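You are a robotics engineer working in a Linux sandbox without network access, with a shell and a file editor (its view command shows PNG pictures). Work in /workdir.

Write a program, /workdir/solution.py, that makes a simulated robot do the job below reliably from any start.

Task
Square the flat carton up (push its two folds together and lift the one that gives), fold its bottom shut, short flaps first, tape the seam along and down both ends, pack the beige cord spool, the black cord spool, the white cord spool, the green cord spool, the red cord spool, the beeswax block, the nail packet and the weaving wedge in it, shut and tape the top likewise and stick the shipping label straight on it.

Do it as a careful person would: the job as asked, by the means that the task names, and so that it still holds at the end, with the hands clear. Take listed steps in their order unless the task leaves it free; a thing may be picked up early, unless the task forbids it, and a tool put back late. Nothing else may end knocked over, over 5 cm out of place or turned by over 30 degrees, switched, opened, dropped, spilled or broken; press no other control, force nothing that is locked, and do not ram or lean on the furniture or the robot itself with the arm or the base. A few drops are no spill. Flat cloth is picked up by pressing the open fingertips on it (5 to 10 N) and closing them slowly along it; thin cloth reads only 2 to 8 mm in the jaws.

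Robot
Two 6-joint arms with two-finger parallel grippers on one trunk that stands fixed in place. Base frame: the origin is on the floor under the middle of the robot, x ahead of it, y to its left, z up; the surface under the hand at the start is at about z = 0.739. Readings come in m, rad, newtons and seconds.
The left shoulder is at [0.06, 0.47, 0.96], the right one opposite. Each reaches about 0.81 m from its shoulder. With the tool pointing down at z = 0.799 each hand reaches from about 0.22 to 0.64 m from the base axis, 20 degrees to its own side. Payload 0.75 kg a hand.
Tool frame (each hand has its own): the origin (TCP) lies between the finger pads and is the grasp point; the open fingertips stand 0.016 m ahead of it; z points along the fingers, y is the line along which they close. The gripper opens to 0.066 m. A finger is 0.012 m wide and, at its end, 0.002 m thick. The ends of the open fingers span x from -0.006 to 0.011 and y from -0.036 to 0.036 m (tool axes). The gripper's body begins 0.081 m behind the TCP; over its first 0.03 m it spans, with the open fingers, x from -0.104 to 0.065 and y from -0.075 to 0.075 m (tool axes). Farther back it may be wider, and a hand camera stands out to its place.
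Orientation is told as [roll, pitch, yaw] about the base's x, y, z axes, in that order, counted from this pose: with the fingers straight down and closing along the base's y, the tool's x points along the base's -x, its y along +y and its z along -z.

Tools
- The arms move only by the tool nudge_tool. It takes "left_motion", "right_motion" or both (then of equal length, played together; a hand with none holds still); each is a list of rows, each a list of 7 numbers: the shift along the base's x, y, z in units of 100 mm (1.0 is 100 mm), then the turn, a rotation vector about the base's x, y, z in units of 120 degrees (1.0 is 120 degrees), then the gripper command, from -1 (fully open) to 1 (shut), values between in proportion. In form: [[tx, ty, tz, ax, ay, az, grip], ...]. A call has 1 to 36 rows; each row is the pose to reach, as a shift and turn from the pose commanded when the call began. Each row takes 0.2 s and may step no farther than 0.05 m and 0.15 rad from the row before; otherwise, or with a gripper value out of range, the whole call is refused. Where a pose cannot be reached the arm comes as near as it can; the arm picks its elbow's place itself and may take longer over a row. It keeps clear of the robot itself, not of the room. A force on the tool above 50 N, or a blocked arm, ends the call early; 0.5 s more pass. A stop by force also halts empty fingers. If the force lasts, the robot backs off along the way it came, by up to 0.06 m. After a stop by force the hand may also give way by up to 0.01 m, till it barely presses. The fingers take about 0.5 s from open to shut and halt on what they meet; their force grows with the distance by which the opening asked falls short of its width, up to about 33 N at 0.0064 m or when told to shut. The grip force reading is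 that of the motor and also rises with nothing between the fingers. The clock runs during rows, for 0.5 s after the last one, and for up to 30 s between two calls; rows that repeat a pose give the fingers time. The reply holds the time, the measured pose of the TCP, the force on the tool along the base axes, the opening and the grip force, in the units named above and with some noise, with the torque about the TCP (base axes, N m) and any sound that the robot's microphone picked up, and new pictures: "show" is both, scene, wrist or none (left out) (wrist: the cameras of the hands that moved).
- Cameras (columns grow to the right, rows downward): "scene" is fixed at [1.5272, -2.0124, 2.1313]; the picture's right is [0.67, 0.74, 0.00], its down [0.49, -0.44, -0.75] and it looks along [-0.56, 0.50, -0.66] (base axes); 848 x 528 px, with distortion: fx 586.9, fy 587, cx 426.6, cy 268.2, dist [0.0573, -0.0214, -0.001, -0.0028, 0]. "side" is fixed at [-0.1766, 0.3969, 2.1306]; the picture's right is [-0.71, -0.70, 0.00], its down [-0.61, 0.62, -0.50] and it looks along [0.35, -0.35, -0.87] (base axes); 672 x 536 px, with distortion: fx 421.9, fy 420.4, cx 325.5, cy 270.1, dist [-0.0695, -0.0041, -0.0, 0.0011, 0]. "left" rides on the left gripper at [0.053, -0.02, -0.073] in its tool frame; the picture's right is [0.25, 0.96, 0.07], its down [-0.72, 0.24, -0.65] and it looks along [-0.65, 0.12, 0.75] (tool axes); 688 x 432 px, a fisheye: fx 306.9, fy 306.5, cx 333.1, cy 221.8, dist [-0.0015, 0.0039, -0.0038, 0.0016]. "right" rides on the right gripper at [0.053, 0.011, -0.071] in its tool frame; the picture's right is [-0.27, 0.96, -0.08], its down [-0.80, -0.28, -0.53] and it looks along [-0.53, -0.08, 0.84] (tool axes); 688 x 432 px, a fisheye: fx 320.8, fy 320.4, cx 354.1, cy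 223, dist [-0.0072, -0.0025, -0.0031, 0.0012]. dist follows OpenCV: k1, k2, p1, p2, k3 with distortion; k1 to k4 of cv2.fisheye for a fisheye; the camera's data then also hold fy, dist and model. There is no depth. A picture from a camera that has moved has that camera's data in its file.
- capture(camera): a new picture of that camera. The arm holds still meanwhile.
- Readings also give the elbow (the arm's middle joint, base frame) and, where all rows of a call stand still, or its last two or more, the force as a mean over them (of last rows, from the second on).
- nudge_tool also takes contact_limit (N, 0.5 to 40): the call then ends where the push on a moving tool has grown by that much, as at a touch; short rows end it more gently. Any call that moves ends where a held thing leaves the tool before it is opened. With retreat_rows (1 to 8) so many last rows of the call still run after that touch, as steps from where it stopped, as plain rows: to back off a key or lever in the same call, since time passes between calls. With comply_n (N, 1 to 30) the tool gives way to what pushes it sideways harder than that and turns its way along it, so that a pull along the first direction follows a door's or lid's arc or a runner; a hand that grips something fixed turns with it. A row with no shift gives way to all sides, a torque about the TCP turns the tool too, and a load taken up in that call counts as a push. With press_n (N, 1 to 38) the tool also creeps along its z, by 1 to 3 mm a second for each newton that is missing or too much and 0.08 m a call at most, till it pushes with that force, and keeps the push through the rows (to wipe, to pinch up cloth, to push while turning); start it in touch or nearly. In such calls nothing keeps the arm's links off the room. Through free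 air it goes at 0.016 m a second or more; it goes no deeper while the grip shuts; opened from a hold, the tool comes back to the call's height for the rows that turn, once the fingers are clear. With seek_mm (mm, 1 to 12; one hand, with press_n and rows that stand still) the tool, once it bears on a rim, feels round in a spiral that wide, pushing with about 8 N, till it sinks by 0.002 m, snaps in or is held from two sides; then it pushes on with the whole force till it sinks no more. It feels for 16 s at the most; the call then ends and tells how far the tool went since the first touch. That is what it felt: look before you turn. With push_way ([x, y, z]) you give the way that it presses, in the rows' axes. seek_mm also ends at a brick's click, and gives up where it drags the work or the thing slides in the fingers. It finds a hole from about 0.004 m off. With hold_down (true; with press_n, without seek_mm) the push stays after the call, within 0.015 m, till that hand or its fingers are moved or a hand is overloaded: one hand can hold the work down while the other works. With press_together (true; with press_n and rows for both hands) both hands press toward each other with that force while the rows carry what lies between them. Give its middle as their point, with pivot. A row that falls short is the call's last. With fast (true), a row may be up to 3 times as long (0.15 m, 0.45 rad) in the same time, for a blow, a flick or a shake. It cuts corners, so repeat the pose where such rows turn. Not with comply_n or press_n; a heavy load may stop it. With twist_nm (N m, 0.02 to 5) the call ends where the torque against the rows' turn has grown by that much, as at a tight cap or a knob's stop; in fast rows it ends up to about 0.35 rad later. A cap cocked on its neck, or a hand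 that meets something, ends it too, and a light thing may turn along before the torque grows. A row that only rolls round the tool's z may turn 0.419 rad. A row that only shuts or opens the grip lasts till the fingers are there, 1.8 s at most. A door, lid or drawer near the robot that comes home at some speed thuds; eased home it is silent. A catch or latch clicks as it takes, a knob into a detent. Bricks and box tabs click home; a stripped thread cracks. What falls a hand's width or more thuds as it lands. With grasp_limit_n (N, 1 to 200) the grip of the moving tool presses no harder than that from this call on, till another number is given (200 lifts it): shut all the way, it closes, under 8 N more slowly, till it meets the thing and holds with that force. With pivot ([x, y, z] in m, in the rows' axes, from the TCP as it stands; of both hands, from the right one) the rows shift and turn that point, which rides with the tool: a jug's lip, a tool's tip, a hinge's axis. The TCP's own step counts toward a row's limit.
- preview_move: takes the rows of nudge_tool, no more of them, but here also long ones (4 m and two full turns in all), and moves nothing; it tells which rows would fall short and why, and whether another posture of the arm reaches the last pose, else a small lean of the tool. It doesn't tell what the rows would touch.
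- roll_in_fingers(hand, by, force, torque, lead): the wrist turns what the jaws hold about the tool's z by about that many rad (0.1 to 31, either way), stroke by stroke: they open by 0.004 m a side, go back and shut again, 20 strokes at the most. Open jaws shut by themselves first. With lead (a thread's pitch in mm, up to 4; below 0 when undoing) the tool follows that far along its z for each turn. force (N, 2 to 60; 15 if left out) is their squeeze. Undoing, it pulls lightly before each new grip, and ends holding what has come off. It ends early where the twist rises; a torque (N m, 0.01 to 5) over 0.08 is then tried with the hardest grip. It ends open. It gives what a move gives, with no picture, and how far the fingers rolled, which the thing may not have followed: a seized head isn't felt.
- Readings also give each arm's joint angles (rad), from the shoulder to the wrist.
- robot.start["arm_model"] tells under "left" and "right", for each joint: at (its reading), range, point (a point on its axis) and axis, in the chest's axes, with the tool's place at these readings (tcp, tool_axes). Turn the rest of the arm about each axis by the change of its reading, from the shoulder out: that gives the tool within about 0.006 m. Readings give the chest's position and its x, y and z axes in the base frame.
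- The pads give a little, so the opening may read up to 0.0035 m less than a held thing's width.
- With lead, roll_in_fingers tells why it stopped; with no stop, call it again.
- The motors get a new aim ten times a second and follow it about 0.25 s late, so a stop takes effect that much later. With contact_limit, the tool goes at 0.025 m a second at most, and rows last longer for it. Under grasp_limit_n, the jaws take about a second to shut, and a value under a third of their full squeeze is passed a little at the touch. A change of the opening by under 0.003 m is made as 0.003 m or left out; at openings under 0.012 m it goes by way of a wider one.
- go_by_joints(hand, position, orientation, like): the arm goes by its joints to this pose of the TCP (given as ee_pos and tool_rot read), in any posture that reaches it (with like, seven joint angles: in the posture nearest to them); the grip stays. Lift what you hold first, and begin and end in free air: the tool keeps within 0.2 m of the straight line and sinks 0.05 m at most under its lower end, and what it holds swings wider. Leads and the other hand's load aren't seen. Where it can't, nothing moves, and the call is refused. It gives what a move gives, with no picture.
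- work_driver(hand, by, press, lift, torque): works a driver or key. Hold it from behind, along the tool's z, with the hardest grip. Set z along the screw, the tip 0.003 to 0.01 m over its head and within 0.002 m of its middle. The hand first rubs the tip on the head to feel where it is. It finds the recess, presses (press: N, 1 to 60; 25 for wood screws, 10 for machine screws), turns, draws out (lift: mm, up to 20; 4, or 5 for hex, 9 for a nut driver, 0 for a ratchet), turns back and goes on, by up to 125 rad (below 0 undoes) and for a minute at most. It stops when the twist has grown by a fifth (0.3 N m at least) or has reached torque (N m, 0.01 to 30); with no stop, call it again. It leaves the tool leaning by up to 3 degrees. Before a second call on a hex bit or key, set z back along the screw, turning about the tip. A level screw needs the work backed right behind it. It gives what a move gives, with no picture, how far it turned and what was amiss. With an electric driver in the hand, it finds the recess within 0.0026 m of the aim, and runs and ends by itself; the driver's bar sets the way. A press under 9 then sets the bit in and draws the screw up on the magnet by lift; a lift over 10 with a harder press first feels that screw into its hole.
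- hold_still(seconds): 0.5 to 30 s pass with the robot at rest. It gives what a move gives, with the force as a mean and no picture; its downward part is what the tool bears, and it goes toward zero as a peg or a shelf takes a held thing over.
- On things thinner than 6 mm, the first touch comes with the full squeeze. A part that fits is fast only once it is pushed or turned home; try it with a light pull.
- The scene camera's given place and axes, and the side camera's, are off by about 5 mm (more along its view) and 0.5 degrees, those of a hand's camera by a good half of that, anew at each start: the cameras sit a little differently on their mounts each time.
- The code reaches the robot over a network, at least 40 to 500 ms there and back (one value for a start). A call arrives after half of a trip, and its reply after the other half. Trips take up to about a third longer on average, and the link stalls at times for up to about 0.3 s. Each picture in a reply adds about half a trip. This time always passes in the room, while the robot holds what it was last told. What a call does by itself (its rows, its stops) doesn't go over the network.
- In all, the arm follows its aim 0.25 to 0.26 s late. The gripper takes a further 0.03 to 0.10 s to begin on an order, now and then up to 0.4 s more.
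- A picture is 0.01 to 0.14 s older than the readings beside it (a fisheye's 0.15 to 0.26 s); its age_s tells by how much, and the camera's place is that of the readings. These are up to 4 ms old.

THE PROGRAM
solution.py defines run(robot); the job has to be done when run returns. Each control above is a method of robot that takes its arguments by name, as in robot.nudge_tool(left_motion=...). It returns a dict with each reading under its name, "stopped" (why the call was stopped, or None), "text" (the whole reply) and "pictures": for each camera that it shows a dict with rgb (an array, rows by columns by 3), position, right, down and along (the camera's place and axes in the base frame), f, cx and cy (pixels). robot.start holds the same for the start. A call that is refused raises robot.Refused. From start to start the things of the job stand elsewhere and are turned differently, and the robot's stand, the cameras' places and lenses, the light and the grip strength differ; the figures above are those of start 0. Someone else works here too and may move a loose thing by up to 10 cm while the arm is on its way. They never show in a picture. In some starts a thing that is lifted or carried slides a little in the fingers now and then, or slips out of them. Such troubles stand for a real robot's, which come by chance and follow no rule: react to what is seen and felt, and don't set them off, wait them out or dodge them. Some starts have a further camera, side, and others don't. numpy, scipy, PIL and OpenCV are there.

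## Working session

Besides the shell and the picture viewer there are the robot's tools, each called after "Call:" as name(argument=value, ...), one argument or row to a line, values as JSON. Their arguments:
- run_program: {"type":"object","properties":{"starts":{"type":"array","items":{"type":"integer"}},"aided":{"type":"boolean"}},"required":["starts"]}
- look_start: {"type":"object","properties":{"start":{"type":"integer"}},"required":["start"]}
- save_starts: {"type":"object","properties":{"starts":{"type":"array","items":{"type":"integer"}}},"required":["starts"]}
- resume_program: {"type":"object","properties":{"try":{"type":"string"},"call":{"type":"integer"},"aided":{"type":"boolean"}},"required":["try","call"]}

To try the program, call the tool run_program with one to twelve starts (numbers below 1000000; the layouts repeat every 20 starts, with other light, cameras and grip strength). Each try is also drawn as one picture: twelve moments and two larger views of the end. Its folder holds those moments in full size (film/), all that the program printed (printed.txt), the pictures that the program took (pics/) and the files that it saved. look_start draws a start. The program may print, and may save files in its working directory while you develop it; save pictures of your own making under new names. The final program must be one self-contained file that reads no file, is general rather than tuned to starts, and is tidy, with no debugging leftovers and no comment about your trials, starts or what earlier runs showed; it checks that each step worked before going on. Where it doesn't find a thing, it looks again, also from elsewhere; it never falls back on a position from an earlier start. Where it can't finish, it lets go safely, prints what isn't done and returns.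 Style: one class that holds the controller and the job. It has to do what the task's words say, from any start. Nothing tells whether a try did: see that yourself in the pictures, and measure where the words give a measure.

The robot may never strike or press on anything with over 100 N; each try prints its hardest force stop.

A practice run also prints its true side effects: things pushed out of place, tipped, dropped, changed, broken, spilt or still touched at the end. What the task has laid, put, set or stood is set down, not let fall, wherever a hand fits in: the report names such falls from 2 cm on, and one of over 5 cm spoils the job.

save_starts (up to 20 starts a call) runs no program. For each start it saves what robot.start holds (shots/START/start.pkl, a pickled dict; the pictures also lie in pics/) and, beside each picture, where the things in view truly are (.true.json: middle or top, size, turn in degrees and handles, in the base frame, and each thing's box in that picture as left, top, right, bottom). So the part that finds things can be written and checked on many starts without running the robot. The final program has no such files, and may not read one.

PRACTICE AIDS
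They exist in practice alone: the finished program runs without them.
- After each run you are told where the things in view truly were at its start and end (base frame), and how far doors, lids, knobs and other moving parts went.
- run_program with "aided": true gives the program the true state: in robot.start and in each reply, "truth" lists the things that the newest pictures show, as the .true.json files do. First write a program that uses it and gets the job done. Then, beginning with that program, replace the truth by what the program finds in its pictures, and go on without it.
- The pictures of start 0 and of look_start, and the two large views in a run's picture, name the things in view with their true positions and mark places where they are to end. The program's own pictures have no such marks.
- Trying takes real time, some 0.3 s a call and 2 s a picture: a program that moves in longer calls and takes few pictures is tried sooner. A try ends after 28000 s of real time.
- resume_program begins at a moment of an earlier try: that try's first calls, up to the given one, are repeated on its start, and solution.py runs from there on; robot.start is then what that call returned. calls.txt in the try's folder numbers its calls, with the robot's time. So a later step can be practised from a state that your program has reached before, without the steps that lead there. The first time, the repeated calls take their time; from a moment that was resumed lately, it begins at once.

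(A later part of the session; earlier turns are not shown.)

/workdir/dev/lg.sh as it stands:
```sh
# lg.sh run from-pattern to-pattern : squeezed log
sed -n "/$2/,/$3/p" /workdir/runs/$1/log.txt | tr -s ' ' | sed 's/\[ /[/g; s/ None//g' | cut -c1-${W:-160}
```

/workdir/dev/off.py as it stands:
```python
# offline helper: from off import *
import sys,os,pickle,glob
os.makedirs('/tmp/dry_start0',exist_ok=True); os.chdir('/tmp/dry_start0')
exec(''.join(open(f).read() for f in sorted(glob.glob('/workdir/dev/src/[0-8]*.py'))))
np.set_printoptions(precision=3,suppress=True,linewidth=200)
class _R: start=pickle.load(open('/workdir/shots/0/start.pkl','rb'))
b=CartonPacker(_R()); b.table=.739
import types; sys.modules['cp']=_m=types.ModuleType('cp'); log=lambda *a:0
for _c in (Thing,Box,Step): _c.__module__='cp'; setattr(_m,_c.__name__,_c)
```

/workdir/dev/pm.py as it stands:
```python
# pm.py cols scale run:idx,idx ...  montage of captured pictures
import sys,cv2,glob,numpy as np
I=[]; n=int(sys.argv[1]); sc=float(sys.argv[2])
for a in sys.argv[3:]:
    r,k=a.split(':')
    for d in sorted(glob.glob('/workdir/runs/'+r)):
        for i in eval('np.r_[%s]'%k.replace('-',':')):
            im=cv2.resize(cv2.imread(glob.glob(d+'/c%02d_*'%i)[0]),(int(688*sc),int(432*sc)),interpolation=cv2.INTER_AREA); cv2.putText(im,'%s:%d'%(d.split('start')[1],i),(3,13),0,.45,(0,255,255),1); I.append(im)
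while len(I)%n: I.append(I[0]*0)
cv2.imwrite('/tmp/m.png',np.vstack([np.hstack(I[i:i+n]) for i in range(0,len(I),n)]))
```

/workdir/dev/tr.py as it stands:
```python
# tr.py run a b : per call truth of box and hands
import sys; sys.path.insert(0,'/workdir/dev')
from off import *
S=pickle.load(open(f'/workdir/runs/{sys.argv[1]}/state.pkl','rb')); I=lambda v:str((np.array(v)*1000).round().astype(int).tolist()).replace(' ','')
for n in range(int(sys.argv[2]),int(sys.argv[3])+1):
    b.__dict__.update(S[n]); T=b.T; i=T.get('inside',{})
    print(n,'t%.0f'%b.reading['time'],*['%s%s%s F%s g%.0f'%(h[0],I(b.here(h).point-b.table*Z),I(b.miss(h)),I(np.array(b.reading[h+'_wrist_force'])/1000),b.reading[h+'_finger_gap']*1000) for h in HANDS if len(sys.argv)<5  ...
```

```bash
cd /workdir && cat runs/073*/log.txt | tr -s ' '| cut -c1-250; python3 dev/pm.py 4 .45 '073*:0-8'
```

```text
#144 L1336 l [1 1 0] r [ 0 0 -5] 90 [0.387, -0.016, 0.92] -60.0 rW=88
#147 L1336 l [ 1 2 -1] r [ 5 -5 -6] 90 [0.388, -0.017, 0.92] -60.0 lB=8 rB=4 rW=88
#148 L1336 l [0 2 0] r [ 9 -10 -4] 90 [0.39, -0.018, 0.92] -60.0 lB=16 rB=9 rW=88
#151 L1336 l [0 3 0] r [ 13 -15 0] 90 [0.39, -0.017, 0.92] -59.0 lB=26 rB=14 rW=88
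#152 L1336 l [0 4 0] r [ 14 -13 2] 90 [0.389, -0.013, 0.92] -59.0 lB=38 rB=21 rW=87
#155 L1336 l [ 1 3 -2] r [ 15 -13 3] 90 [0.389, -0.012, 0.92] -59.0 lB=51 rB=31 rW=87
#156 L1336 l [ 1 3 -2] r [12 -9 3] 90 [0.389, -0.013, 0.92] -60.0 lB=61 rB=46 rW=87
END 156
```

View /tmp/m.png

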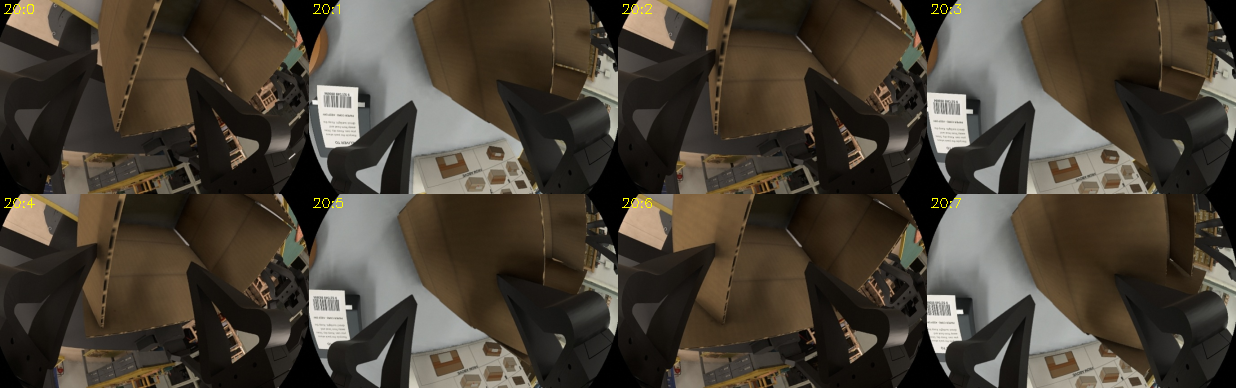

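```bash
cd /workdir; W=130 sh dev/lg.sh 069_start24 'cal' 'STEP 2' | cut -c1-130; python3 dev/tr.py 069_start24 107 113
```

```text
cal [0.463 0.075 0.73 -17.723] 0.9363270777479893
== STEP 1 square the carton up #90 t224 pic26
room [0.4 0.085 0.73 -0. ] 0.0057359917264785155
#95 L693 l [-1 0 -4] r [3 -2 -1] 0 [0.401, 0.088, 0.819] -102.0 bW=178 lW=2 rW=2
flat [0.449 0.08 0.73 -11.681 2. ] 0.93
#108 L719 l [-2 1 3] r [0 0 1] 0 [0.401, 0.088, 0.819] -102.0 lW=2 rW=2
#109 L721 l [1 -2 0] r [4 0 0] 0 [0.401, 0.088, 0.819] -102.0 lW=2 rW=2
#109 L724 l [1 -2 0] r [4 0 0] 0 [0.401, 0.088, 0.819] -102.0 lW=2 rW=2
#110 L724 l [9 8 0] r [9 -4 0] 0 [0.401, 0.088, 0.819] -102.0 bW=178 lW=2 rW=2
#111 L726 l [5 1 0] r [5 1 0] 0 [0.401, 0.088, 0.819] -102.0 bW=178 lW=2 rW=2
 TEXT #112: stopped in row 5 (left hand): the arm was blocked; the commanded pose is now the measured one
TROUBLE #112 [('square_up', 761), ('crack_open', 726), ('both', 456)] Trouble('stopped in row 5 (left hand): the arm was blocked; 
flat [0.446 0.08 0.73 -10.584 2. ] 0.93
room [0.4 0.085 0.73 -0. ] 0.006
#134 L693 l [-2 0 -4] r [1 0 1] 0 [0.384, 0.086, 0.819] -96.0 bW=178 lW=2 rW=2
flat [0.431 0.083 0.73 -5.735 2. ] 0.84
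#147 L719 l [-1 0 4] r [0 -1 1] 0 [0.384, 0.086, 0.819] -96.0 lW=2 rW=2
#148 L721 l [4 0 2] r [3 0 -1] 0 [0.384, 0.086, 0.819] -96.0 lW=2 rW=2
#150 L724 l [4 0 0] r [5 0 -1] 0 [0.384, 0.086, 0.819] -96.0 lW=2 rW=2
#151 L724 l [9 7 -1] r [9 -4 0] 0 [0.384, 0.085, 0.819] -96.0 bW=178 lW=2 rW=2
#152 L726 l [5 1 -1] r [5 1 0] 0 [0.384, 0.085, 0.819] -96.0 bW=178 lW=2 rW=2
#153 L726 l [5 0 0] r [5 1 -1] 0 [0.385, 0.085, 0.819] -96.0 bW=178 lW=2 rW=2
#154 L731 l [3 -1 0] r [1 2 3] 0 [0.379, 0.062, 0.819] -96.0 bW=149 lW=31 rW=31
span 0.41129099498056737 0.39609415049138996
#155 L766 l [2 0 0] r [2 -2 2] 1 [0.339, -0.044, 0.823] -91.0 bW=89 lW=91 rW=91
#156 L746 l [-1 -2 -2] r [0 1 1] 0 [0.339, -0.081, 0.819] -92.0 bW=142 lW=38
#158 L748 l [1 -1 1] r [-1 1 -1] 0 [0.339, -0.081, 0.819] -92.0 bW=142 lW=38
#159 L789 l [1 -1 1] r [1 -1 -1] 0 [0.339, -0.08, 0.819] -92.0 bW=165 lW=15 rW=15
#162 L793 l [-7 -11 1] r [-5 9 2] 0 [0.339, -0.08, 0.819] -92.0 bW=165 lW=15 rW=15
#163 L795 l [2 -6 5] r [-18 19 -3] 0 [0.339, -0.08, 0.819] -92.0 bW=165 fT=1 lW=15
#164 L796 l [1 0 4] r [-1 1 -4] 0 [0.339, -0.08, 0.819] -92.0 bW=165 fT=1
== STEP 2 fold the bottom #165 t472 pic32
107 t279 l[481,211,22][0,1,-1] F[-1,1,3] g0 r[398,-216,28][2,3,1] F[1,1,2] g0 [401,88,819] -102.0 0 bW=178 lW=2 rW=2
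108 t282 l[476,212,0][-2,1,3] F[-15,12,23] g0 r[387,-217,0][0,0,1] F[-11,-7,14] g0 [401,88,819] -102.0 0 lW=2 rW=2
109 t284 l[479,207,5][1,-2,0] F[-5,2,3] g0 r[395,-212,9][4,0,0] F[-3,-2,3] g0 [401,88,819] -102.0 0 lW=2 rW=2
110 t286 l[468,191,5][9,8,0] F[-2,5,3] g0 r[385,-200,9][9,-4,0] F[-4,-5,2] g0 [401,88,819] -102.0 0 bW=178 lW=2 rW=2
111 t288 l[473,198,5][5,1,0] F[-4,11,3] g0 r[390,-206,9][5,1,0] F[-3,-10,1] g0 [401,88,819] -102.0 0 bW=178 lW=2 rW=2
112 t291 l[473,198,5][6,1,0] F[0,0,0] g0 r[390,-206,9][6,0,0] F[1,-1,1] g0 [402,87,819] -102.0 0 bW=178 lW=2 rW=2
113 t292 l[479,198,5][2,-1,0] F[-5,2,3] g0 r[396,-205,9][0,0,0] F[1,-1,0] g0 [402,87,819] -102.0 0 bW=178 lW=2 rW=2
```

```bash
cd /workdir && wc -l dev/src/*.py && cat dev/src/00_head.py dev/src/10_arm.py
```

```text
  246 dev/src/00_head.py
  229 dev/src/10_arm.py
  187 dev/src/20_vision.py
  136 dev/src/30_open.py
   57 dev/src/40_flaps.py
   54 dev/src/50_turn.py
  153 dev/src/60_tape.py
   66 dev/src/70_pack.py
   66 dev/src/75_label.py
   43 dev/src/80_job.py
 1237 total
"""Square up a flat carton, tape its bottom, pack it, tape its top and label it."""
from collections import namedtuple
from contextlib import suppress
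from functools import partial
from itertools import product

import cv2
import numpy as np
from scipy.interpolate import interp1d
from scipy.optimize import linear_sum_assignment
from scipy.spatial.transform import Rotation

X, Y, Z = np.eye(3)
DOWN = np.diag([-1.0, 1.0, -1.0])
HANDS = ("left", "right")
SIDE = {"left": 1, "right": -1}
ATTEMPTS = 4

# The arms: link lengths, the upper arm's crank, and the joints' stiffness, sag, friction lag and longest stride.
JOINTS = [0, 1, 3, 4, 5, 6]
UPPER_ARM, FOREARM, HAND, CRANK = 0.306, 0.3, 0.2, 0.1958
STIFFNESS = np.array([78, 230, 280, 56, 130, 30.0])
SAG = np.array([0, 0.0155, 0.0087, 0, 0, 0])
LAG = np.array([0.0026, 0.012, 0.008, 0.004, 0.0055, 0.003])
STRIDE = np.array([0.2, 0.2, 0.2, 0.09, 0.1, 0.2])
OPEN = 0.066
TIP, PAD = np.array([0.003, 0, 0.015]), np.array([0.003, 0, 0.008])
FINGER = np.array([[x, y, z] for xs, ys, z in (((-0.002, 0.008), (0, 0.003), 0.015), ((-0.03, 0.026), (0.008, 0.04), -0.05),
                                               ((-0.035, 0.026), (0.006, 0.05), -0.085)) for x in xs for y in ys])
BODY = np.array([*product((-0.035, 0.02), np.linspace(-0.075, 0.075, 7), (-0.081, -0.11)),
                 *((x, y, z) for x, z in ((0.04, -0.068), (0.066, -0.068), (-0.104, -0.096)) for y in (-0.035, 0, 0.03))])

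# Joint angles, the same for either arm, from which the hand's camera looks at the things.
GRID, HUES = 0.002, np.array([[0.7, 0, -0.7], [0, 0.6, 0], [0.34, -0.68, 0.34]]).T
PARK = (0, -0.3, 1.9, 0, 1.3, 0)
CARTON_LOOKS = [(1.63, 0.85, 0.61, -0.66, 1.8, 1.69), (0.69, 0.86, 0.61, 0.43, 1.59, 1.48), (1.08, 0.81, 0.66, -0.33, 1.56, -1.35),
                (1.57, 0.82, 0.93, -0.97, 1.62, -1.33), (0.36, 0.25, 1.78, 0.76, 0.99, -1.6), (0.08, 0.01, 2.22, 1.13, 1.18, -0.35),
                (1.42, 0.04, 2.22, 1.7, -0.72, 1.99), (0.39, 0.11, 2.06, -1.91, -0.74, -1.19)]
TOOL_LOOKS = [(0.8, 0.6, 1.1, -0.8, 1.5, -1.4), (0.3, 0.3, 1.3, 0, 1.3, 0.3), (0.2, 0, 1.8, 0, 1.3, 0.2), (0.1, -0.2, 2, 0, 1.5, 0.1)]
GOODS_LOOKS = [(-0.7, -0.2, 2, 0.5, 1.2, -2.3), (0.6, 0.4, 1.2, -0.7, 1.4, -2.5), (0.3, -0.1, 1.8, 0, 1.45, 0.3),
               (0.3, -0.4, 2, 0.4, 1.4, 1.7), (-0.1, 0.2, 1.3, 0.6, 1.7, 1.3), (-0.1, -0.1, 1.6, 0.5, 1.3, 2.4)]
BOX_LOOKS = [(0.8, -0.4, 1.8, 0.4, 1, 1.5), (0.2, 0, 1.6, 1.2, 1.3, 1.9)]
WALL_LOOK = (0, 0, 2.1, 1.3, 0.7, 2.5)
TOOL_AREA, GOODS_AREA = ((0.25, 0.78), (-0.6, -0.16)), ((0.24, 0.73), (0.15, 0.62))
FURNITURE = (("table", 0, 0), ("stand", 0, 0), ("leaflet", 0.79, 0.12))

# The carton: half its inner length and width, its board, and its flaps.
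HALF_LONG, HALF_SHORT, BOARD, FLAP = 0.12, 0.085, 0.0037, 0.086
WALL, HINGE_STEP, LABEL_ACROSS = 0.101, 0.0045, -0.04

# Where the carton is worked on: the lying tube's right edge; then the standing carton's middle and the direction of its seam.
TUBE_PLACE = (0.39, -0.16)
FOLDING_PLACE, TAPING_PLACE, TURNING_PLACE, PACKING_PLACE = ((0.38, -0.02), 118), ((0.39, 0), 145), ((0.388, -0.015), 108), ((0.365, 0.055), 118)

# The tape gun, from the point where it is held: x toward the roller, y the way it is drawn, z along the roller.
ROLLER, ROLLER_RADIUS = np.array([0.183, 0.0375, 0]), 0.012
GUN_NOSE, GUN_LOAD = np.array([0.181, 0.048, 0.03]), (4.5, np.array([0.065, -0.01, 0]))

# Where the goods go: along and across the seam, the good that bears this one, and the hand's lean between the flaps.
SLOTS = {"beige cord spool": (-0.08, -0.039, None, -36), "black cord spool": (-0.08, 0.039, None, -36),
         "white cord spool": (0.086, -0.039, None, 27), "green cord spool": (0.086, 0.039, None, 27),
         "red cord spool": (0.02, 0.04, None, 0), "beeswax block": (-0.035, 0.005, None, -18),
         "nail packet": (0.003, -0.04, None, -7), "weaving wedge": (0.002, -0.041, "nail packet", -7)}

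# A way point: the tool's point `at` comes to `point`, and pushes there with the force `push`.
Step = namedtuple("Step", "point R at gap push", defaults=(TIP, None, 0 * Z))
View = namedtuple("View", "hand q eye axes lens colour")
Thing = namedtuple("Thing", "kind foot azimuth match")

# How things look from above: size and colour, those of a patch in the middle, and the colour around (log ratios to the table's).
Look = namedtuple("Look", "length width height colour patch patch_colour around", defaults=(0, (0, 0), 0, -0.22))
LOOKS = {"spool": Look(0.052, 0.052, 0.043, (0.34, 0.18, -0.12), (0.009, 0.009), (-0.7, -1.1, -1.6)),
         "block": Look(0.06, 0.036, 0.024, (0.3, 0.12, -0.65), (0.044, 0.017), (0.25, 0.24, 0.2)),
         "packet": Look(0.076, 0.045, 0.03, (0.3, 0.17, -0.05), (0.062, 0.032), (0.37, 0.37, 0.37)),
         "wedge": Look(0.091, 0.028, 0.015, (-0.35, -0.65, -0.85)),
         "handle": Look(0.126, 0.025, 0.04, (0.15, -0.8, -0.85)),
         "label": Look(0.114, 0.076, 0.075, (0.3, 0.3, 0.3), around=-0.5),
         "feeder": Look(0.12, 0.12, 0.075), "roll": Look(0.112, 0.112, 0.058), "carton": Look(0.25, 0.18, 0.3), "flat": Look(0.273, 0.414, 0.014),
         "table": Look(2, 2, 0), "stand": Look(0.4, 1.4, 0.1), "leaflet": Look(0.2, 0.6, 0.35)}
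ROUND = ("spool", "roll")

# The cords' colours, as log ratios to the wood of their spools.
CORDS = {"beige cord spool": (-0.65, -0.7, -0.62), "black cord spool": (-1.5, -1.4, -1.15), "white cord spool": (-0.4, -0.28, -0.04),
         "green cord spool": (-1.15, -0.92, -0.85), "red cord spool": (-0.87, -1.28, -1.09)}


class Trouble(Exception):
    """A step of the job did not work."""


def unit(v):
    v = np.asarray(v, float)
    return v / np.linalg.norm(v, axis=-1, keepdims=True)


def norm(v):
    return np.linalg.norm(v, axis=-1)


def exp_rot(w):
    return cv2.Rodrigues(np.asarray(w, float))[0]


def log_rot(R):
    return Rotation.from_matrix(R).as_rotvec()


def rot(axis, degrees):
    return exp_rot(unit(axis) * np.radians(degrees))


def tool_axes(z, y):
    """Tool axes with the fingers along z, closing as nearly along y as they can."""
    z = unit(z)
    y = unit(y - z * np.dot(y, z))
    return np.stack([np.cross(y, z), y, z], 1)


def heading(azimuth):
    return rot(Z, azimuth) @ X


def pointing(azimuth, pitch, roll=0):
    """Tool axes with the fingers toward azimuth and pitch degrees down; with no roll the camera is underneath."""
    return rot(Z, azimuth) @ rot(Y, 90 + pitch) @ rot(Z, roll)


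def fingertip(side, gap=OPEN):
    return TIP + side * (gap / 2 + 0.001) * Y


def hand_points(step):
    """Points all over the hand at a step."""
    finger = np.linspace(FINGER[:4], FINGER[4:8], 6).reshape(-1, 3) * [1, 0.7, 1] + step.gap / 2 * Y
    return step.point + (np.r_[finger, finger * [1, -1, 1], BODY] - step.at) @ step.R.T


def distances(points, things):
    """How far each of the points is from the nearest of the things; below zero if it is inside one."""
    least = np.ones(points.shape[:-1])
    for thing in things:
        length, width, height = LOOKS[thing.kind][:3]
        local = np.abs((points - thing.foot) @ rot(Z, thing.azimuth))
        beside = norm(local[..., :2]) - length / 2 if thing.kind in ROUND else (local[..., :2] - [length / 2, width / 2]).max(-1)
        least = np.minimum(least, np.maximum(beside, local[..., 2] - height - 0.002))
    return least


def clearance(points, things):
    return distances(points, things).min()


def warmth(colour):
    return (colour[..., 0] - colour[..., 2]) / (colour[..., 0] + colour[..., 2] + 20)


def redness(colour):
    return (colour @ [1, -2, 1]) / (colour.sum(-1) + 30)


def whiteness(colour):
    return colour.min(-1) / 255


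def sample(image, pixels):
    """The picture's values between its pixels; NaN outside of it."""
    found = cv2.remap(image, pixels.reshape(-1, pixels.shape[-2], 2).astype(np.float32), None, cv2.INTER_LINEAR,
                      borderValue=[np.nan] * 4)
    return found.reshape(pixels.shape[:-1] + image.shape[2:])


def through_lens(lens, rays):
    """The fisheye's pixels for rays in the camera's axes."""
    radius = norm(rays[..., :2]) + 1e-9
    angle = np.arctan2(radius, rays[..., 2])
    scale = angle * np.polyval([*lens["dist"][::-1], 1], np.minimum(angle, 1.4) ** 2) / radius
    return rays[..., :2] * scale[..., None] * [lens["f"], lens["fy"]] + [lens["cx"], lens["cy"]]


def template(kind, azimuth):
    """A thing's look on the grid of the views from above, and how much each cell counts."""
    look = LOOKS[kind]
    cells = GRID * np.arange(-40, 41)
    local = np.abs(np.stack(np.meshgrid(cells, cells, indexing="ij"), -1) @ rot(Z, azimuth)[:2, :2])
    body, patch = (norm(local) - size[0] / 2 if kind in ROUND else (local - np.array(size) / 2).max(-1)
                   for size in (look[:2], look.patch))
    picture = np.where(patch[..., None] < 0, look.patch_colour, np.where(body[..., None] < 0, look.colour, look.around))
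    return cv2.GaussianBlur(np.float32(picture @ HUES), (0, 0), 0.8), np.float32(body < 0.01)


def outlines(polygons, count=32):
    """Points round each of the polygons."""
    polygons = np.asarray(polygons, float)
    corner, share = np.divmod((np.arange(count) + 0.5) * polygons.shape[1] / count, 1)
    corner = corner.astype(int)
    return polygons[:, corner - 1] * (1 - share[:, None]) + polygons[:, corner] * share[:, None]


def carton_faces(corner, upper, lower):
    """Both faces of the walls and flaps about the middle of the upper hinges, by the walls' angle and the flaps' angles."""
    across = HALF_SHORT * heading(corner)
    corners = [HALF_LONG * X - across, HALF_LONG * X + across, across - HALF_LONG * X, -across - HALF_LONG * X]
    faces = []
    for k, (a, b) in enumerate(zip(corners, corners[1:] + corners)):
        along, step = unit(b - a), HINGE_STEP * (k % 2 == 0)
        out = np.array([along[1], -along[0], 0])
        panels = [(a - step * Z, b - step * Z, (2 * step - WALL) * Z, out)]
        for hinge, up, angle in ((-step * Z, Z, upper[k]), ((step - WALL) * Z, -Z, lower[k])):
            cos, sin = np.cos(np.radians(angle)), np.sin(np.radians(angle))
            panels.append((a + hinge + 0.0033 * along, b + hinge - 0.0033 * along, FLAP * (cos * up - sin * out), cos * out + sin * up))
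        faces += [np.array([p, q, q + way, p + way]) + depth * normal for p, q, way, normal in panels for depth in (0, BOARD)]
    return outlines(faces)


def gun_faces():
    """The tape gun's red parts: the faces of its handle and the hub of its roll."""
    corners = np.array(list(product((-0.111, 0.015), (-0.0102, 0.0102), (-0.015, 0.015))))
    handle = corners[[[0, 1, 3, 2], [4, 5, 7, 6], [0, 1, 5, 4], [2, 3, 7, 6], [0, 2, 6, 4], [1, 3, 7, 5]]]
    hub = [[[0.075, -0.029, -0.024] + 0.0378 * heading(first + angle) for angle in range(0, 360, 5)] for first in (0, 3, 6, 9)]
    return np.r_[outlines(handle), outlines(hub)]


def kind_of(name):
    return name.split()[-1]


class Box(namedtuple("Box", "rim azimuth")):
    """The standing carton: the middle of its upper hinges, and the direction of its seam."""

    @property
    def s(self):
        return heading(self.azimuth)

    @property
    def n(self):
        return heading(self.azimuth - 90)

    def point(self, along=0.0, across=0.0, up=0.0):
        return self.rim + along * self.s + across * self.n + up * Z

    def on_flap(self, side, angle, radius, lift=0.004):
        """A point over the flap of the wall that faces `side`, with the flap folded in by `angle`."""
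        hinge = self.rim + (HALF_LONG * side - HINGE_STEP * Z if abs(side @ self.s) > 0.5 else HALF_SHORT * side)
        return hinge + rot(np.cross(side, Z), angle) @ (radius * Z + lift * side)


class CartonPacker:
    def __init__(self, robot):
        self.robot = robot
        self.reading = robot.start
        self.table, self.flat, self.box, self.flaps, self.seen_at = 0.739, None, None, np.zeros(4), None
        self.opening, self.failures = 2, 0
        self.tools, self.goods, self.packed = [], {}, []
        self.has_gun, self.gun, self.gun_home, self.sounds, self.taped = False, np.zeros(6), None, "", False
        self.set_up_arms(robot.start)

    # ------------------------------------------------------------------ kinematics

    def set_up_arms(self, start):
        model = start["arm_model"]
        self.shoulder = {h: np.array(model[h]["point"][1]) + start["chest position"] for h in HANDS}
        self.range = {h: np.array(model[h]["range"])[JOINTS] for h in HANDS}
        self.offset = {h: np.zeros(6) for h in HANDS}
        self.mount = {h: np.zeros(6) for h in HANDS}
        self.aim = {h: self.joints(h) for h in HANDS}
        self.sent = dict(self.aim)
        self.trim = {h: np.zeros(6) for h in HANDS}
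        self.lead = {h: np.zeros(6) for h in HANDS}
        self.push = {h: 0 * Z for h in HANDS}
        self.at = {h: TIP for h in HANDS}
        self.gap = {h: OPEN for h in HANDS}
        self.load = {h: (0.0, 0 * Z) for h in HANDS}

    def joints(self, hand):
        return np.array(self.reading[hand + "_joint angles"])[JOINTS] + self.offset[hand]

    def chain(self, hand, q):
        """TCP, tool axes, and a point on and the direction of each joint's axis."""
        mirror = -SIDE[hand]
        waist = exp_rot(mirror * q[0] * Z)
        forearm = waist @ exp_rot((q[1] + q[2]) * Y) @ exp_rot(mirror * q[3] * Z)
        R = forearm @ exp_rot(q[4] * Y) @ exp_rot(mirror * q[5] * Z)
        shoulder = self.shoulder[hand]
        elbow = shoulder + UPPER_ARM * waist @ [np.sin(q[1] + CRANK), 0, np.cos(q[1] + CRANK)]
        wrist = elbow + FOREARM * forearm[:, 2]
        axes = [mirror * Z, waist[:, 1], waist[:, 1], mirror * forearm[:, 2], forearm[:, 1], mirror * R[:, 2]]
        return wrist + HAND * R[:, 2], R, np.array([shoulder, shoulder, elbow, wrist, wrist, wrist]), np.array(axes)

    def solve(self, hand, p, R, bend):
        """Joint angles for a pose with the wrist bent the given way, or None."""
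        mirror = -SIDE[hand]
        d = p - HAND * R[:, 2] - self.shoulder[hand]
        span = norm(d)
        if not 0.1 < span < UPPER_ARM + FOREARM - 0.005:
            return None
        turn = np.arctan2(d[1], d[0])
        slope = np.arccos(d[2] / span)
        upper = slope - np.arccos((UPPER_ARM ** 2 + span ** 2 - FOREARM ** 2) / (2 * UPPER_ARM * span))
        fore = slope + np.arccos((FOREARM ** 2 + span ** 2 - UPPER_ARM ** 2) / (2 * FOREARM * span))
        W = (exp_rot(turn * Z) @ exp_rot(fore * Y)).T @ R
        q = np.array([mirror * turn, upper - CRANK, fore - upper + CRANK,
                      mirror * np.arctan2(bend * W[1, 2], bend * W[0, 2]), bend * np.arccos(min(W[2, 2], 1)),
                      mirror * np.arctan2(bend * W[2, 1], -bend * W[2, 0])])
        low, high = self.range[hand].T + self.offset[hand]
        return q if np.all((low + 0.02 < q) & (q < high - 0.02)) else None

    def pose(self, hand):
        return self.chain(hand, self.joints(hand))[:2]

    def here(self, hand, shift=0 * Z, **changes):
        """The step that the hand was last sent to, shifted."""
        p, R = self.chain(hand, self.aim[hand])[:2]
        return Step(p + R @ self.at[hand] + shift, R, self.at[hand])._replace(**changes)

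    def about_waist(self, hand, step, degrees):
        """A step turned outward by the arm's first joint alone, which keeps its height exactly."""
        turn = rot(Z, SIDE[hand] * degrees)
        return step._replace(point=self.shoulder[hand] + turn @ (step.point - self.shoulder[hand]), R=turn @ step.R)

    def nearest(self, hand, p, R, q):
        """The joint angles for a pose that lie nearest to q."""
        found = [x for x in (self.solve(hand, p, R, bend) for bend in (1, -1)) if x is not None]
        if not found:
            raise Trouble(f"the {hand} arm cannot reach {np.round(p, 3)}")
        return min(found, key=lambda x: np.abs(x - q).max())

    def line(self, hand, q, step):
        """Joint angles along the straight way from q to a step; past a straight wrist, by the joints."""
        p, R = self.chain(hand, q)[:2]
        start, turn, way = p + R @ step.at, log_rot(step.R @ R.T), [q]
        for k in np.linspace(0, 1, self.rows_needed(hand, q, step, 0.1, 0.5) + 1)[1:]:
            turned = exp_rot(k * turn) @ R
            way.append(self.nearest(hand, start + k * (step.point - start) - turned @ step.at, turned, way[-1]))
        way, end = np.array(way), self.nearest(hand, step.point - step.R @ step.at, step.R, q)
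        if np.abs(way[:, 4]).min() < 0.2 and np.abs(end - q)[3:].max() < 1.8:
            return np.array([q, end])
        if np.abs(np.diff(way, axis=0)).max() > 0.8:
            raise Trouble(f"the {hand} wrist cannot follow the way to {np.round(step.point, 3)}")
        return way

    def rows_needed(self, hand, q, step, speed, spin):
        p, R = self.chain(hand, q)[:2]
        return int(max(norm(step.point - p - R @ step.at) / (0.2 * speed), norm(step.point - step.R @ step.at - p) / 0.03,
                       norm(log_rot(step.R @ R.T)) / (0.2 * spin)) + 1)

    def posture(self, hand, steps, bends=(1, -1)):
        """Joint angles for the first step from which the arm follows all the others with the least travel."""
        found = []
        for bend in bends:
            way = [self.aim[hand], self.solve(hand, steps[0].point - steps[0].R @ steps[0].at, steps[0].R, bend)]
            if way[1] is None:
                continue
            try:
                for step in steps[1:]:
                    way.extend(self.line(hand, way[-1], step))
            except Trouble:
                continue
            found.append((np.abs(np.diff(way[1:], axis=0)).sum() + 0.5 * np.abs(way[1] - way[0]).sum(), way[1]))
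        if not found:
            raise Trouble(f"the {hand} arm has no posture for the way from {np.round(steps[0].point, 3)}")
        return min(found, key=lambda choice: choice[0])[1]

    # ------------------------------------------------------------------ motion

    def command(self, hand, q):
        """The pose to ask for, so that the soft joints come to q against friction, load and push."""
        p, R, points, axes = self.chain(hand, q)
        weight, centre = self.load[hand]
        torque = np.cross(axes, p + R @ self.at[hand] - points) @ self.push[hand]
        torque += np.cross(axes, p + R @ centre - points)[:, 2] * weight
        self.lead[hand] = np.clip(self.lead[hand] + 3 * (q - self.aim[hand]), -LAG, LAG)
        self.aim[hand] = q
        self.sent[hand] = np.clip(q - self.offset[hand] + self.trim[hand] + self.lead[hand] - SAG + torque / STIFFNESS,
                                  *self.range[hand].T)
        return self.chain(hand, self.sent[hand])[:2]

    def play(self, ways, **options):
        """Play rows of (joint angles, gap, push, point of push) for one hand or both."""
        for first in range(0, max(map(len, ways.values())), 36):
            motions = {}
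            for hand, way in ways.items():
                p0, R0 = self.chain(hand, self.sent[hand])[:2]
                rows = motions[hand + "_motion"] = []
                for q, self.gap[hand], self.push[hand], self.at[hand] in way[first:first + 36]:
                    p, R = self.command(hand, q)
                    rows.append([*(p - p0) * 10, *log_rot(R @ R0.T) / np.radians(120), 1 - 2 * self.gap[hand] / OPEN])
            strides = np.concatenate([np.diff(rows, axis=0, prepend=0) for rows in motions.values()])
            fast = bool(norm(strides[:, :3]).max() > 0.49 or norm(strides[:, 3:6]).max() > 0.071)
            self.reading = self.robot.nudge_tool(**motions, **options, fast=fast)
            self.sounds += self.reading["text"].partition("heard:")[2].partition("\n")[0]
            if self.reading["stopped"] or "out of reach" in self.reading["text"]:
                for hand in ways:
                    self.aim[hand], self.trim[hand], self.push[hand] = self.joints(hand), np.zeros(6), 0 * Z
                    self.sent[hand] = self.aim[hand] - self.offset[hand]
                raise Trouble(self.reading["stopped"] or "a move fell short")

    def move(self, left=None, right=None, speed=0.05, spin=0.5, hold=0, **options):
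        """Straight moves through steps; the hands reach steps of the same number together."""
        steps = {h: s if isinstance(s, list) else [s] for h, s in zip(HANDS, (left, right)) if s is not None}
        ways = {h: [(self.aim[h], self.gap[h], self.push[h], self.at[h])] for h in steps}
        for k in range(max(map(len, steps.values()))):
            goals = {h: s[min(k, len(s) - 1)] for h, s in steps.items()}
            lines = {h: self.line(h, ways[h][-1][0], s) for h, s in goals.items()}
            rows = int(max(max(self.rows_needed(h, lines[h][0], s, speed, spin), norm(s.push - ways[h][-1][2]) / 3 + 1,
                               max(np.abs(np.diff(lines[h], axis=0)).sum(0) / STRIDE) + 1) for h, s in goals.items()))
            for hand, step in goals.items():
                _, gap, push, _ = ways[hand][-1]
                along = interp1d(np.linspace(0, 1, len(lines[hand])), lines[hand], axis=0)
                ways[hand] += [(along(k), gap if step.gap is None else step.gap, push + k * (step.push - push), step.at)
                               for k in np.linspace(0, 1, rows + 1)[1:]]
        self.play({h: way[1:] + way[-1:] * hold for h, way in ways.items()}, **options)

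    def hop(self, hand, q):
        """A short move by the joints, if the arm agrees to it, after which the commanded pose is known exactly."""
        before, self.trim[hand], self.push[hand] = self.sent[hand], np.zeros(6), 0 * Z
        p, R = self.command(hand, q)
        try:
            self.reading = self.robot.go_by_joints(hand=hand, position=list(p), like=list(np.insert(self.sent[hand], 2, 0)),
                                                   orientation=list(Rotation.from_matrix(R @ DOWN).as_euler("xyz")))
        except self.robot.Refused:
            self.sent[hand] = before; log('HOP REFUSED')

    def park(self, hand):
        if not np.allclose(self.aim[hand], PARK):
            self.swing(hand, np.array(PARK))
            self.hop(hand, self.aim[hand])

    def swing(self, hand, q):
        """Move all joints evenly to q, with the shoulder raised on the way as far as it takes to clear the things."""
        def way(lift, rows):
            return [start + k * (q - start) - lift * np.sin(np.pi * k) * np.eye(6)[1] for k in np.linspace(0, 1, rows + 1)]

        def room(lift):
            steps = [Step(*self.chain(hand, angles)[:2], 0 * Z, self.gap[hand]) for angles in way(lift, 16)]
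            return sum(min(clearance(hand_points(step), self.obstacles()), 0.025) for step in steps) - 0.01 * lift

        start, self.trim[hand] = self.aim[hand], np.zeros(6)
        lift = max((0, 0.1, 0.2, 0.35, 0.5), key=room)
        poses = [self.chain(hand, angles) for angles in way(lift, 10)]
        paces = [max(norm(a[0] - b[0]) / 0.035, norm(log_rot(a[1] @ b[1].T)) / 0.11) for a, b in zip(poses, poses[1:])]
        rows = int(max(10 * max(paces), *np.abs(q - start) / STRIDE) + 1)
        self.play({hand: [(angles, self.gap[hand], 0 * Z, self.at[hand]) for angles in way(lift, rows)[1:]]})

    def ready(self, hand, steps, bends=(1, -1)):
        """Swing through free air to the first of the steps."""
        self.at[hand] = steps[0].at
        if steps[0].gap is not None:
            self.gap[hand] = steps[0].gap
        self.swing(hand, self.posture(hand, steps, bends))

    def ready_both(self, pairs):
        for k, hand in enumerate(HANDS):
            self.ready(hand, [pair[k] for pair in pairs])

    def both(self, pairs, **options):
        self.move(left=[pair[0] for pair in pairs], right=[pair[1] for pair in pairs], **options)

    def level(self, hand):
        """Take out, by the shoulder, the error in height that friction has left."""
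        for _ in range(12):
            error = self.miss(hand)[2]
            if abs(error) < 0.0008:
                return
            self.trim[hand] = self.trim[hand] + np.copysign(max(2 * abs(error), 0.003), error) * np.eye(6)[1]
            self.grip(hand, self.gap[hand], hold=1)

    def miss(self, hand):
        """How far the hand's working point is from where it was sent."""
        p, R = self.pose(hand)
        return p + R @ self.at[hand] - self.here(hand).point

    def grip(self, hand, gap, hold=3, **options):
        self.play({hand: [(self.aim[hand], gap, self.push[hand], self.at[hand])] * hold}, **options)
        return self.reading[hand + "_finger_gap"]
```

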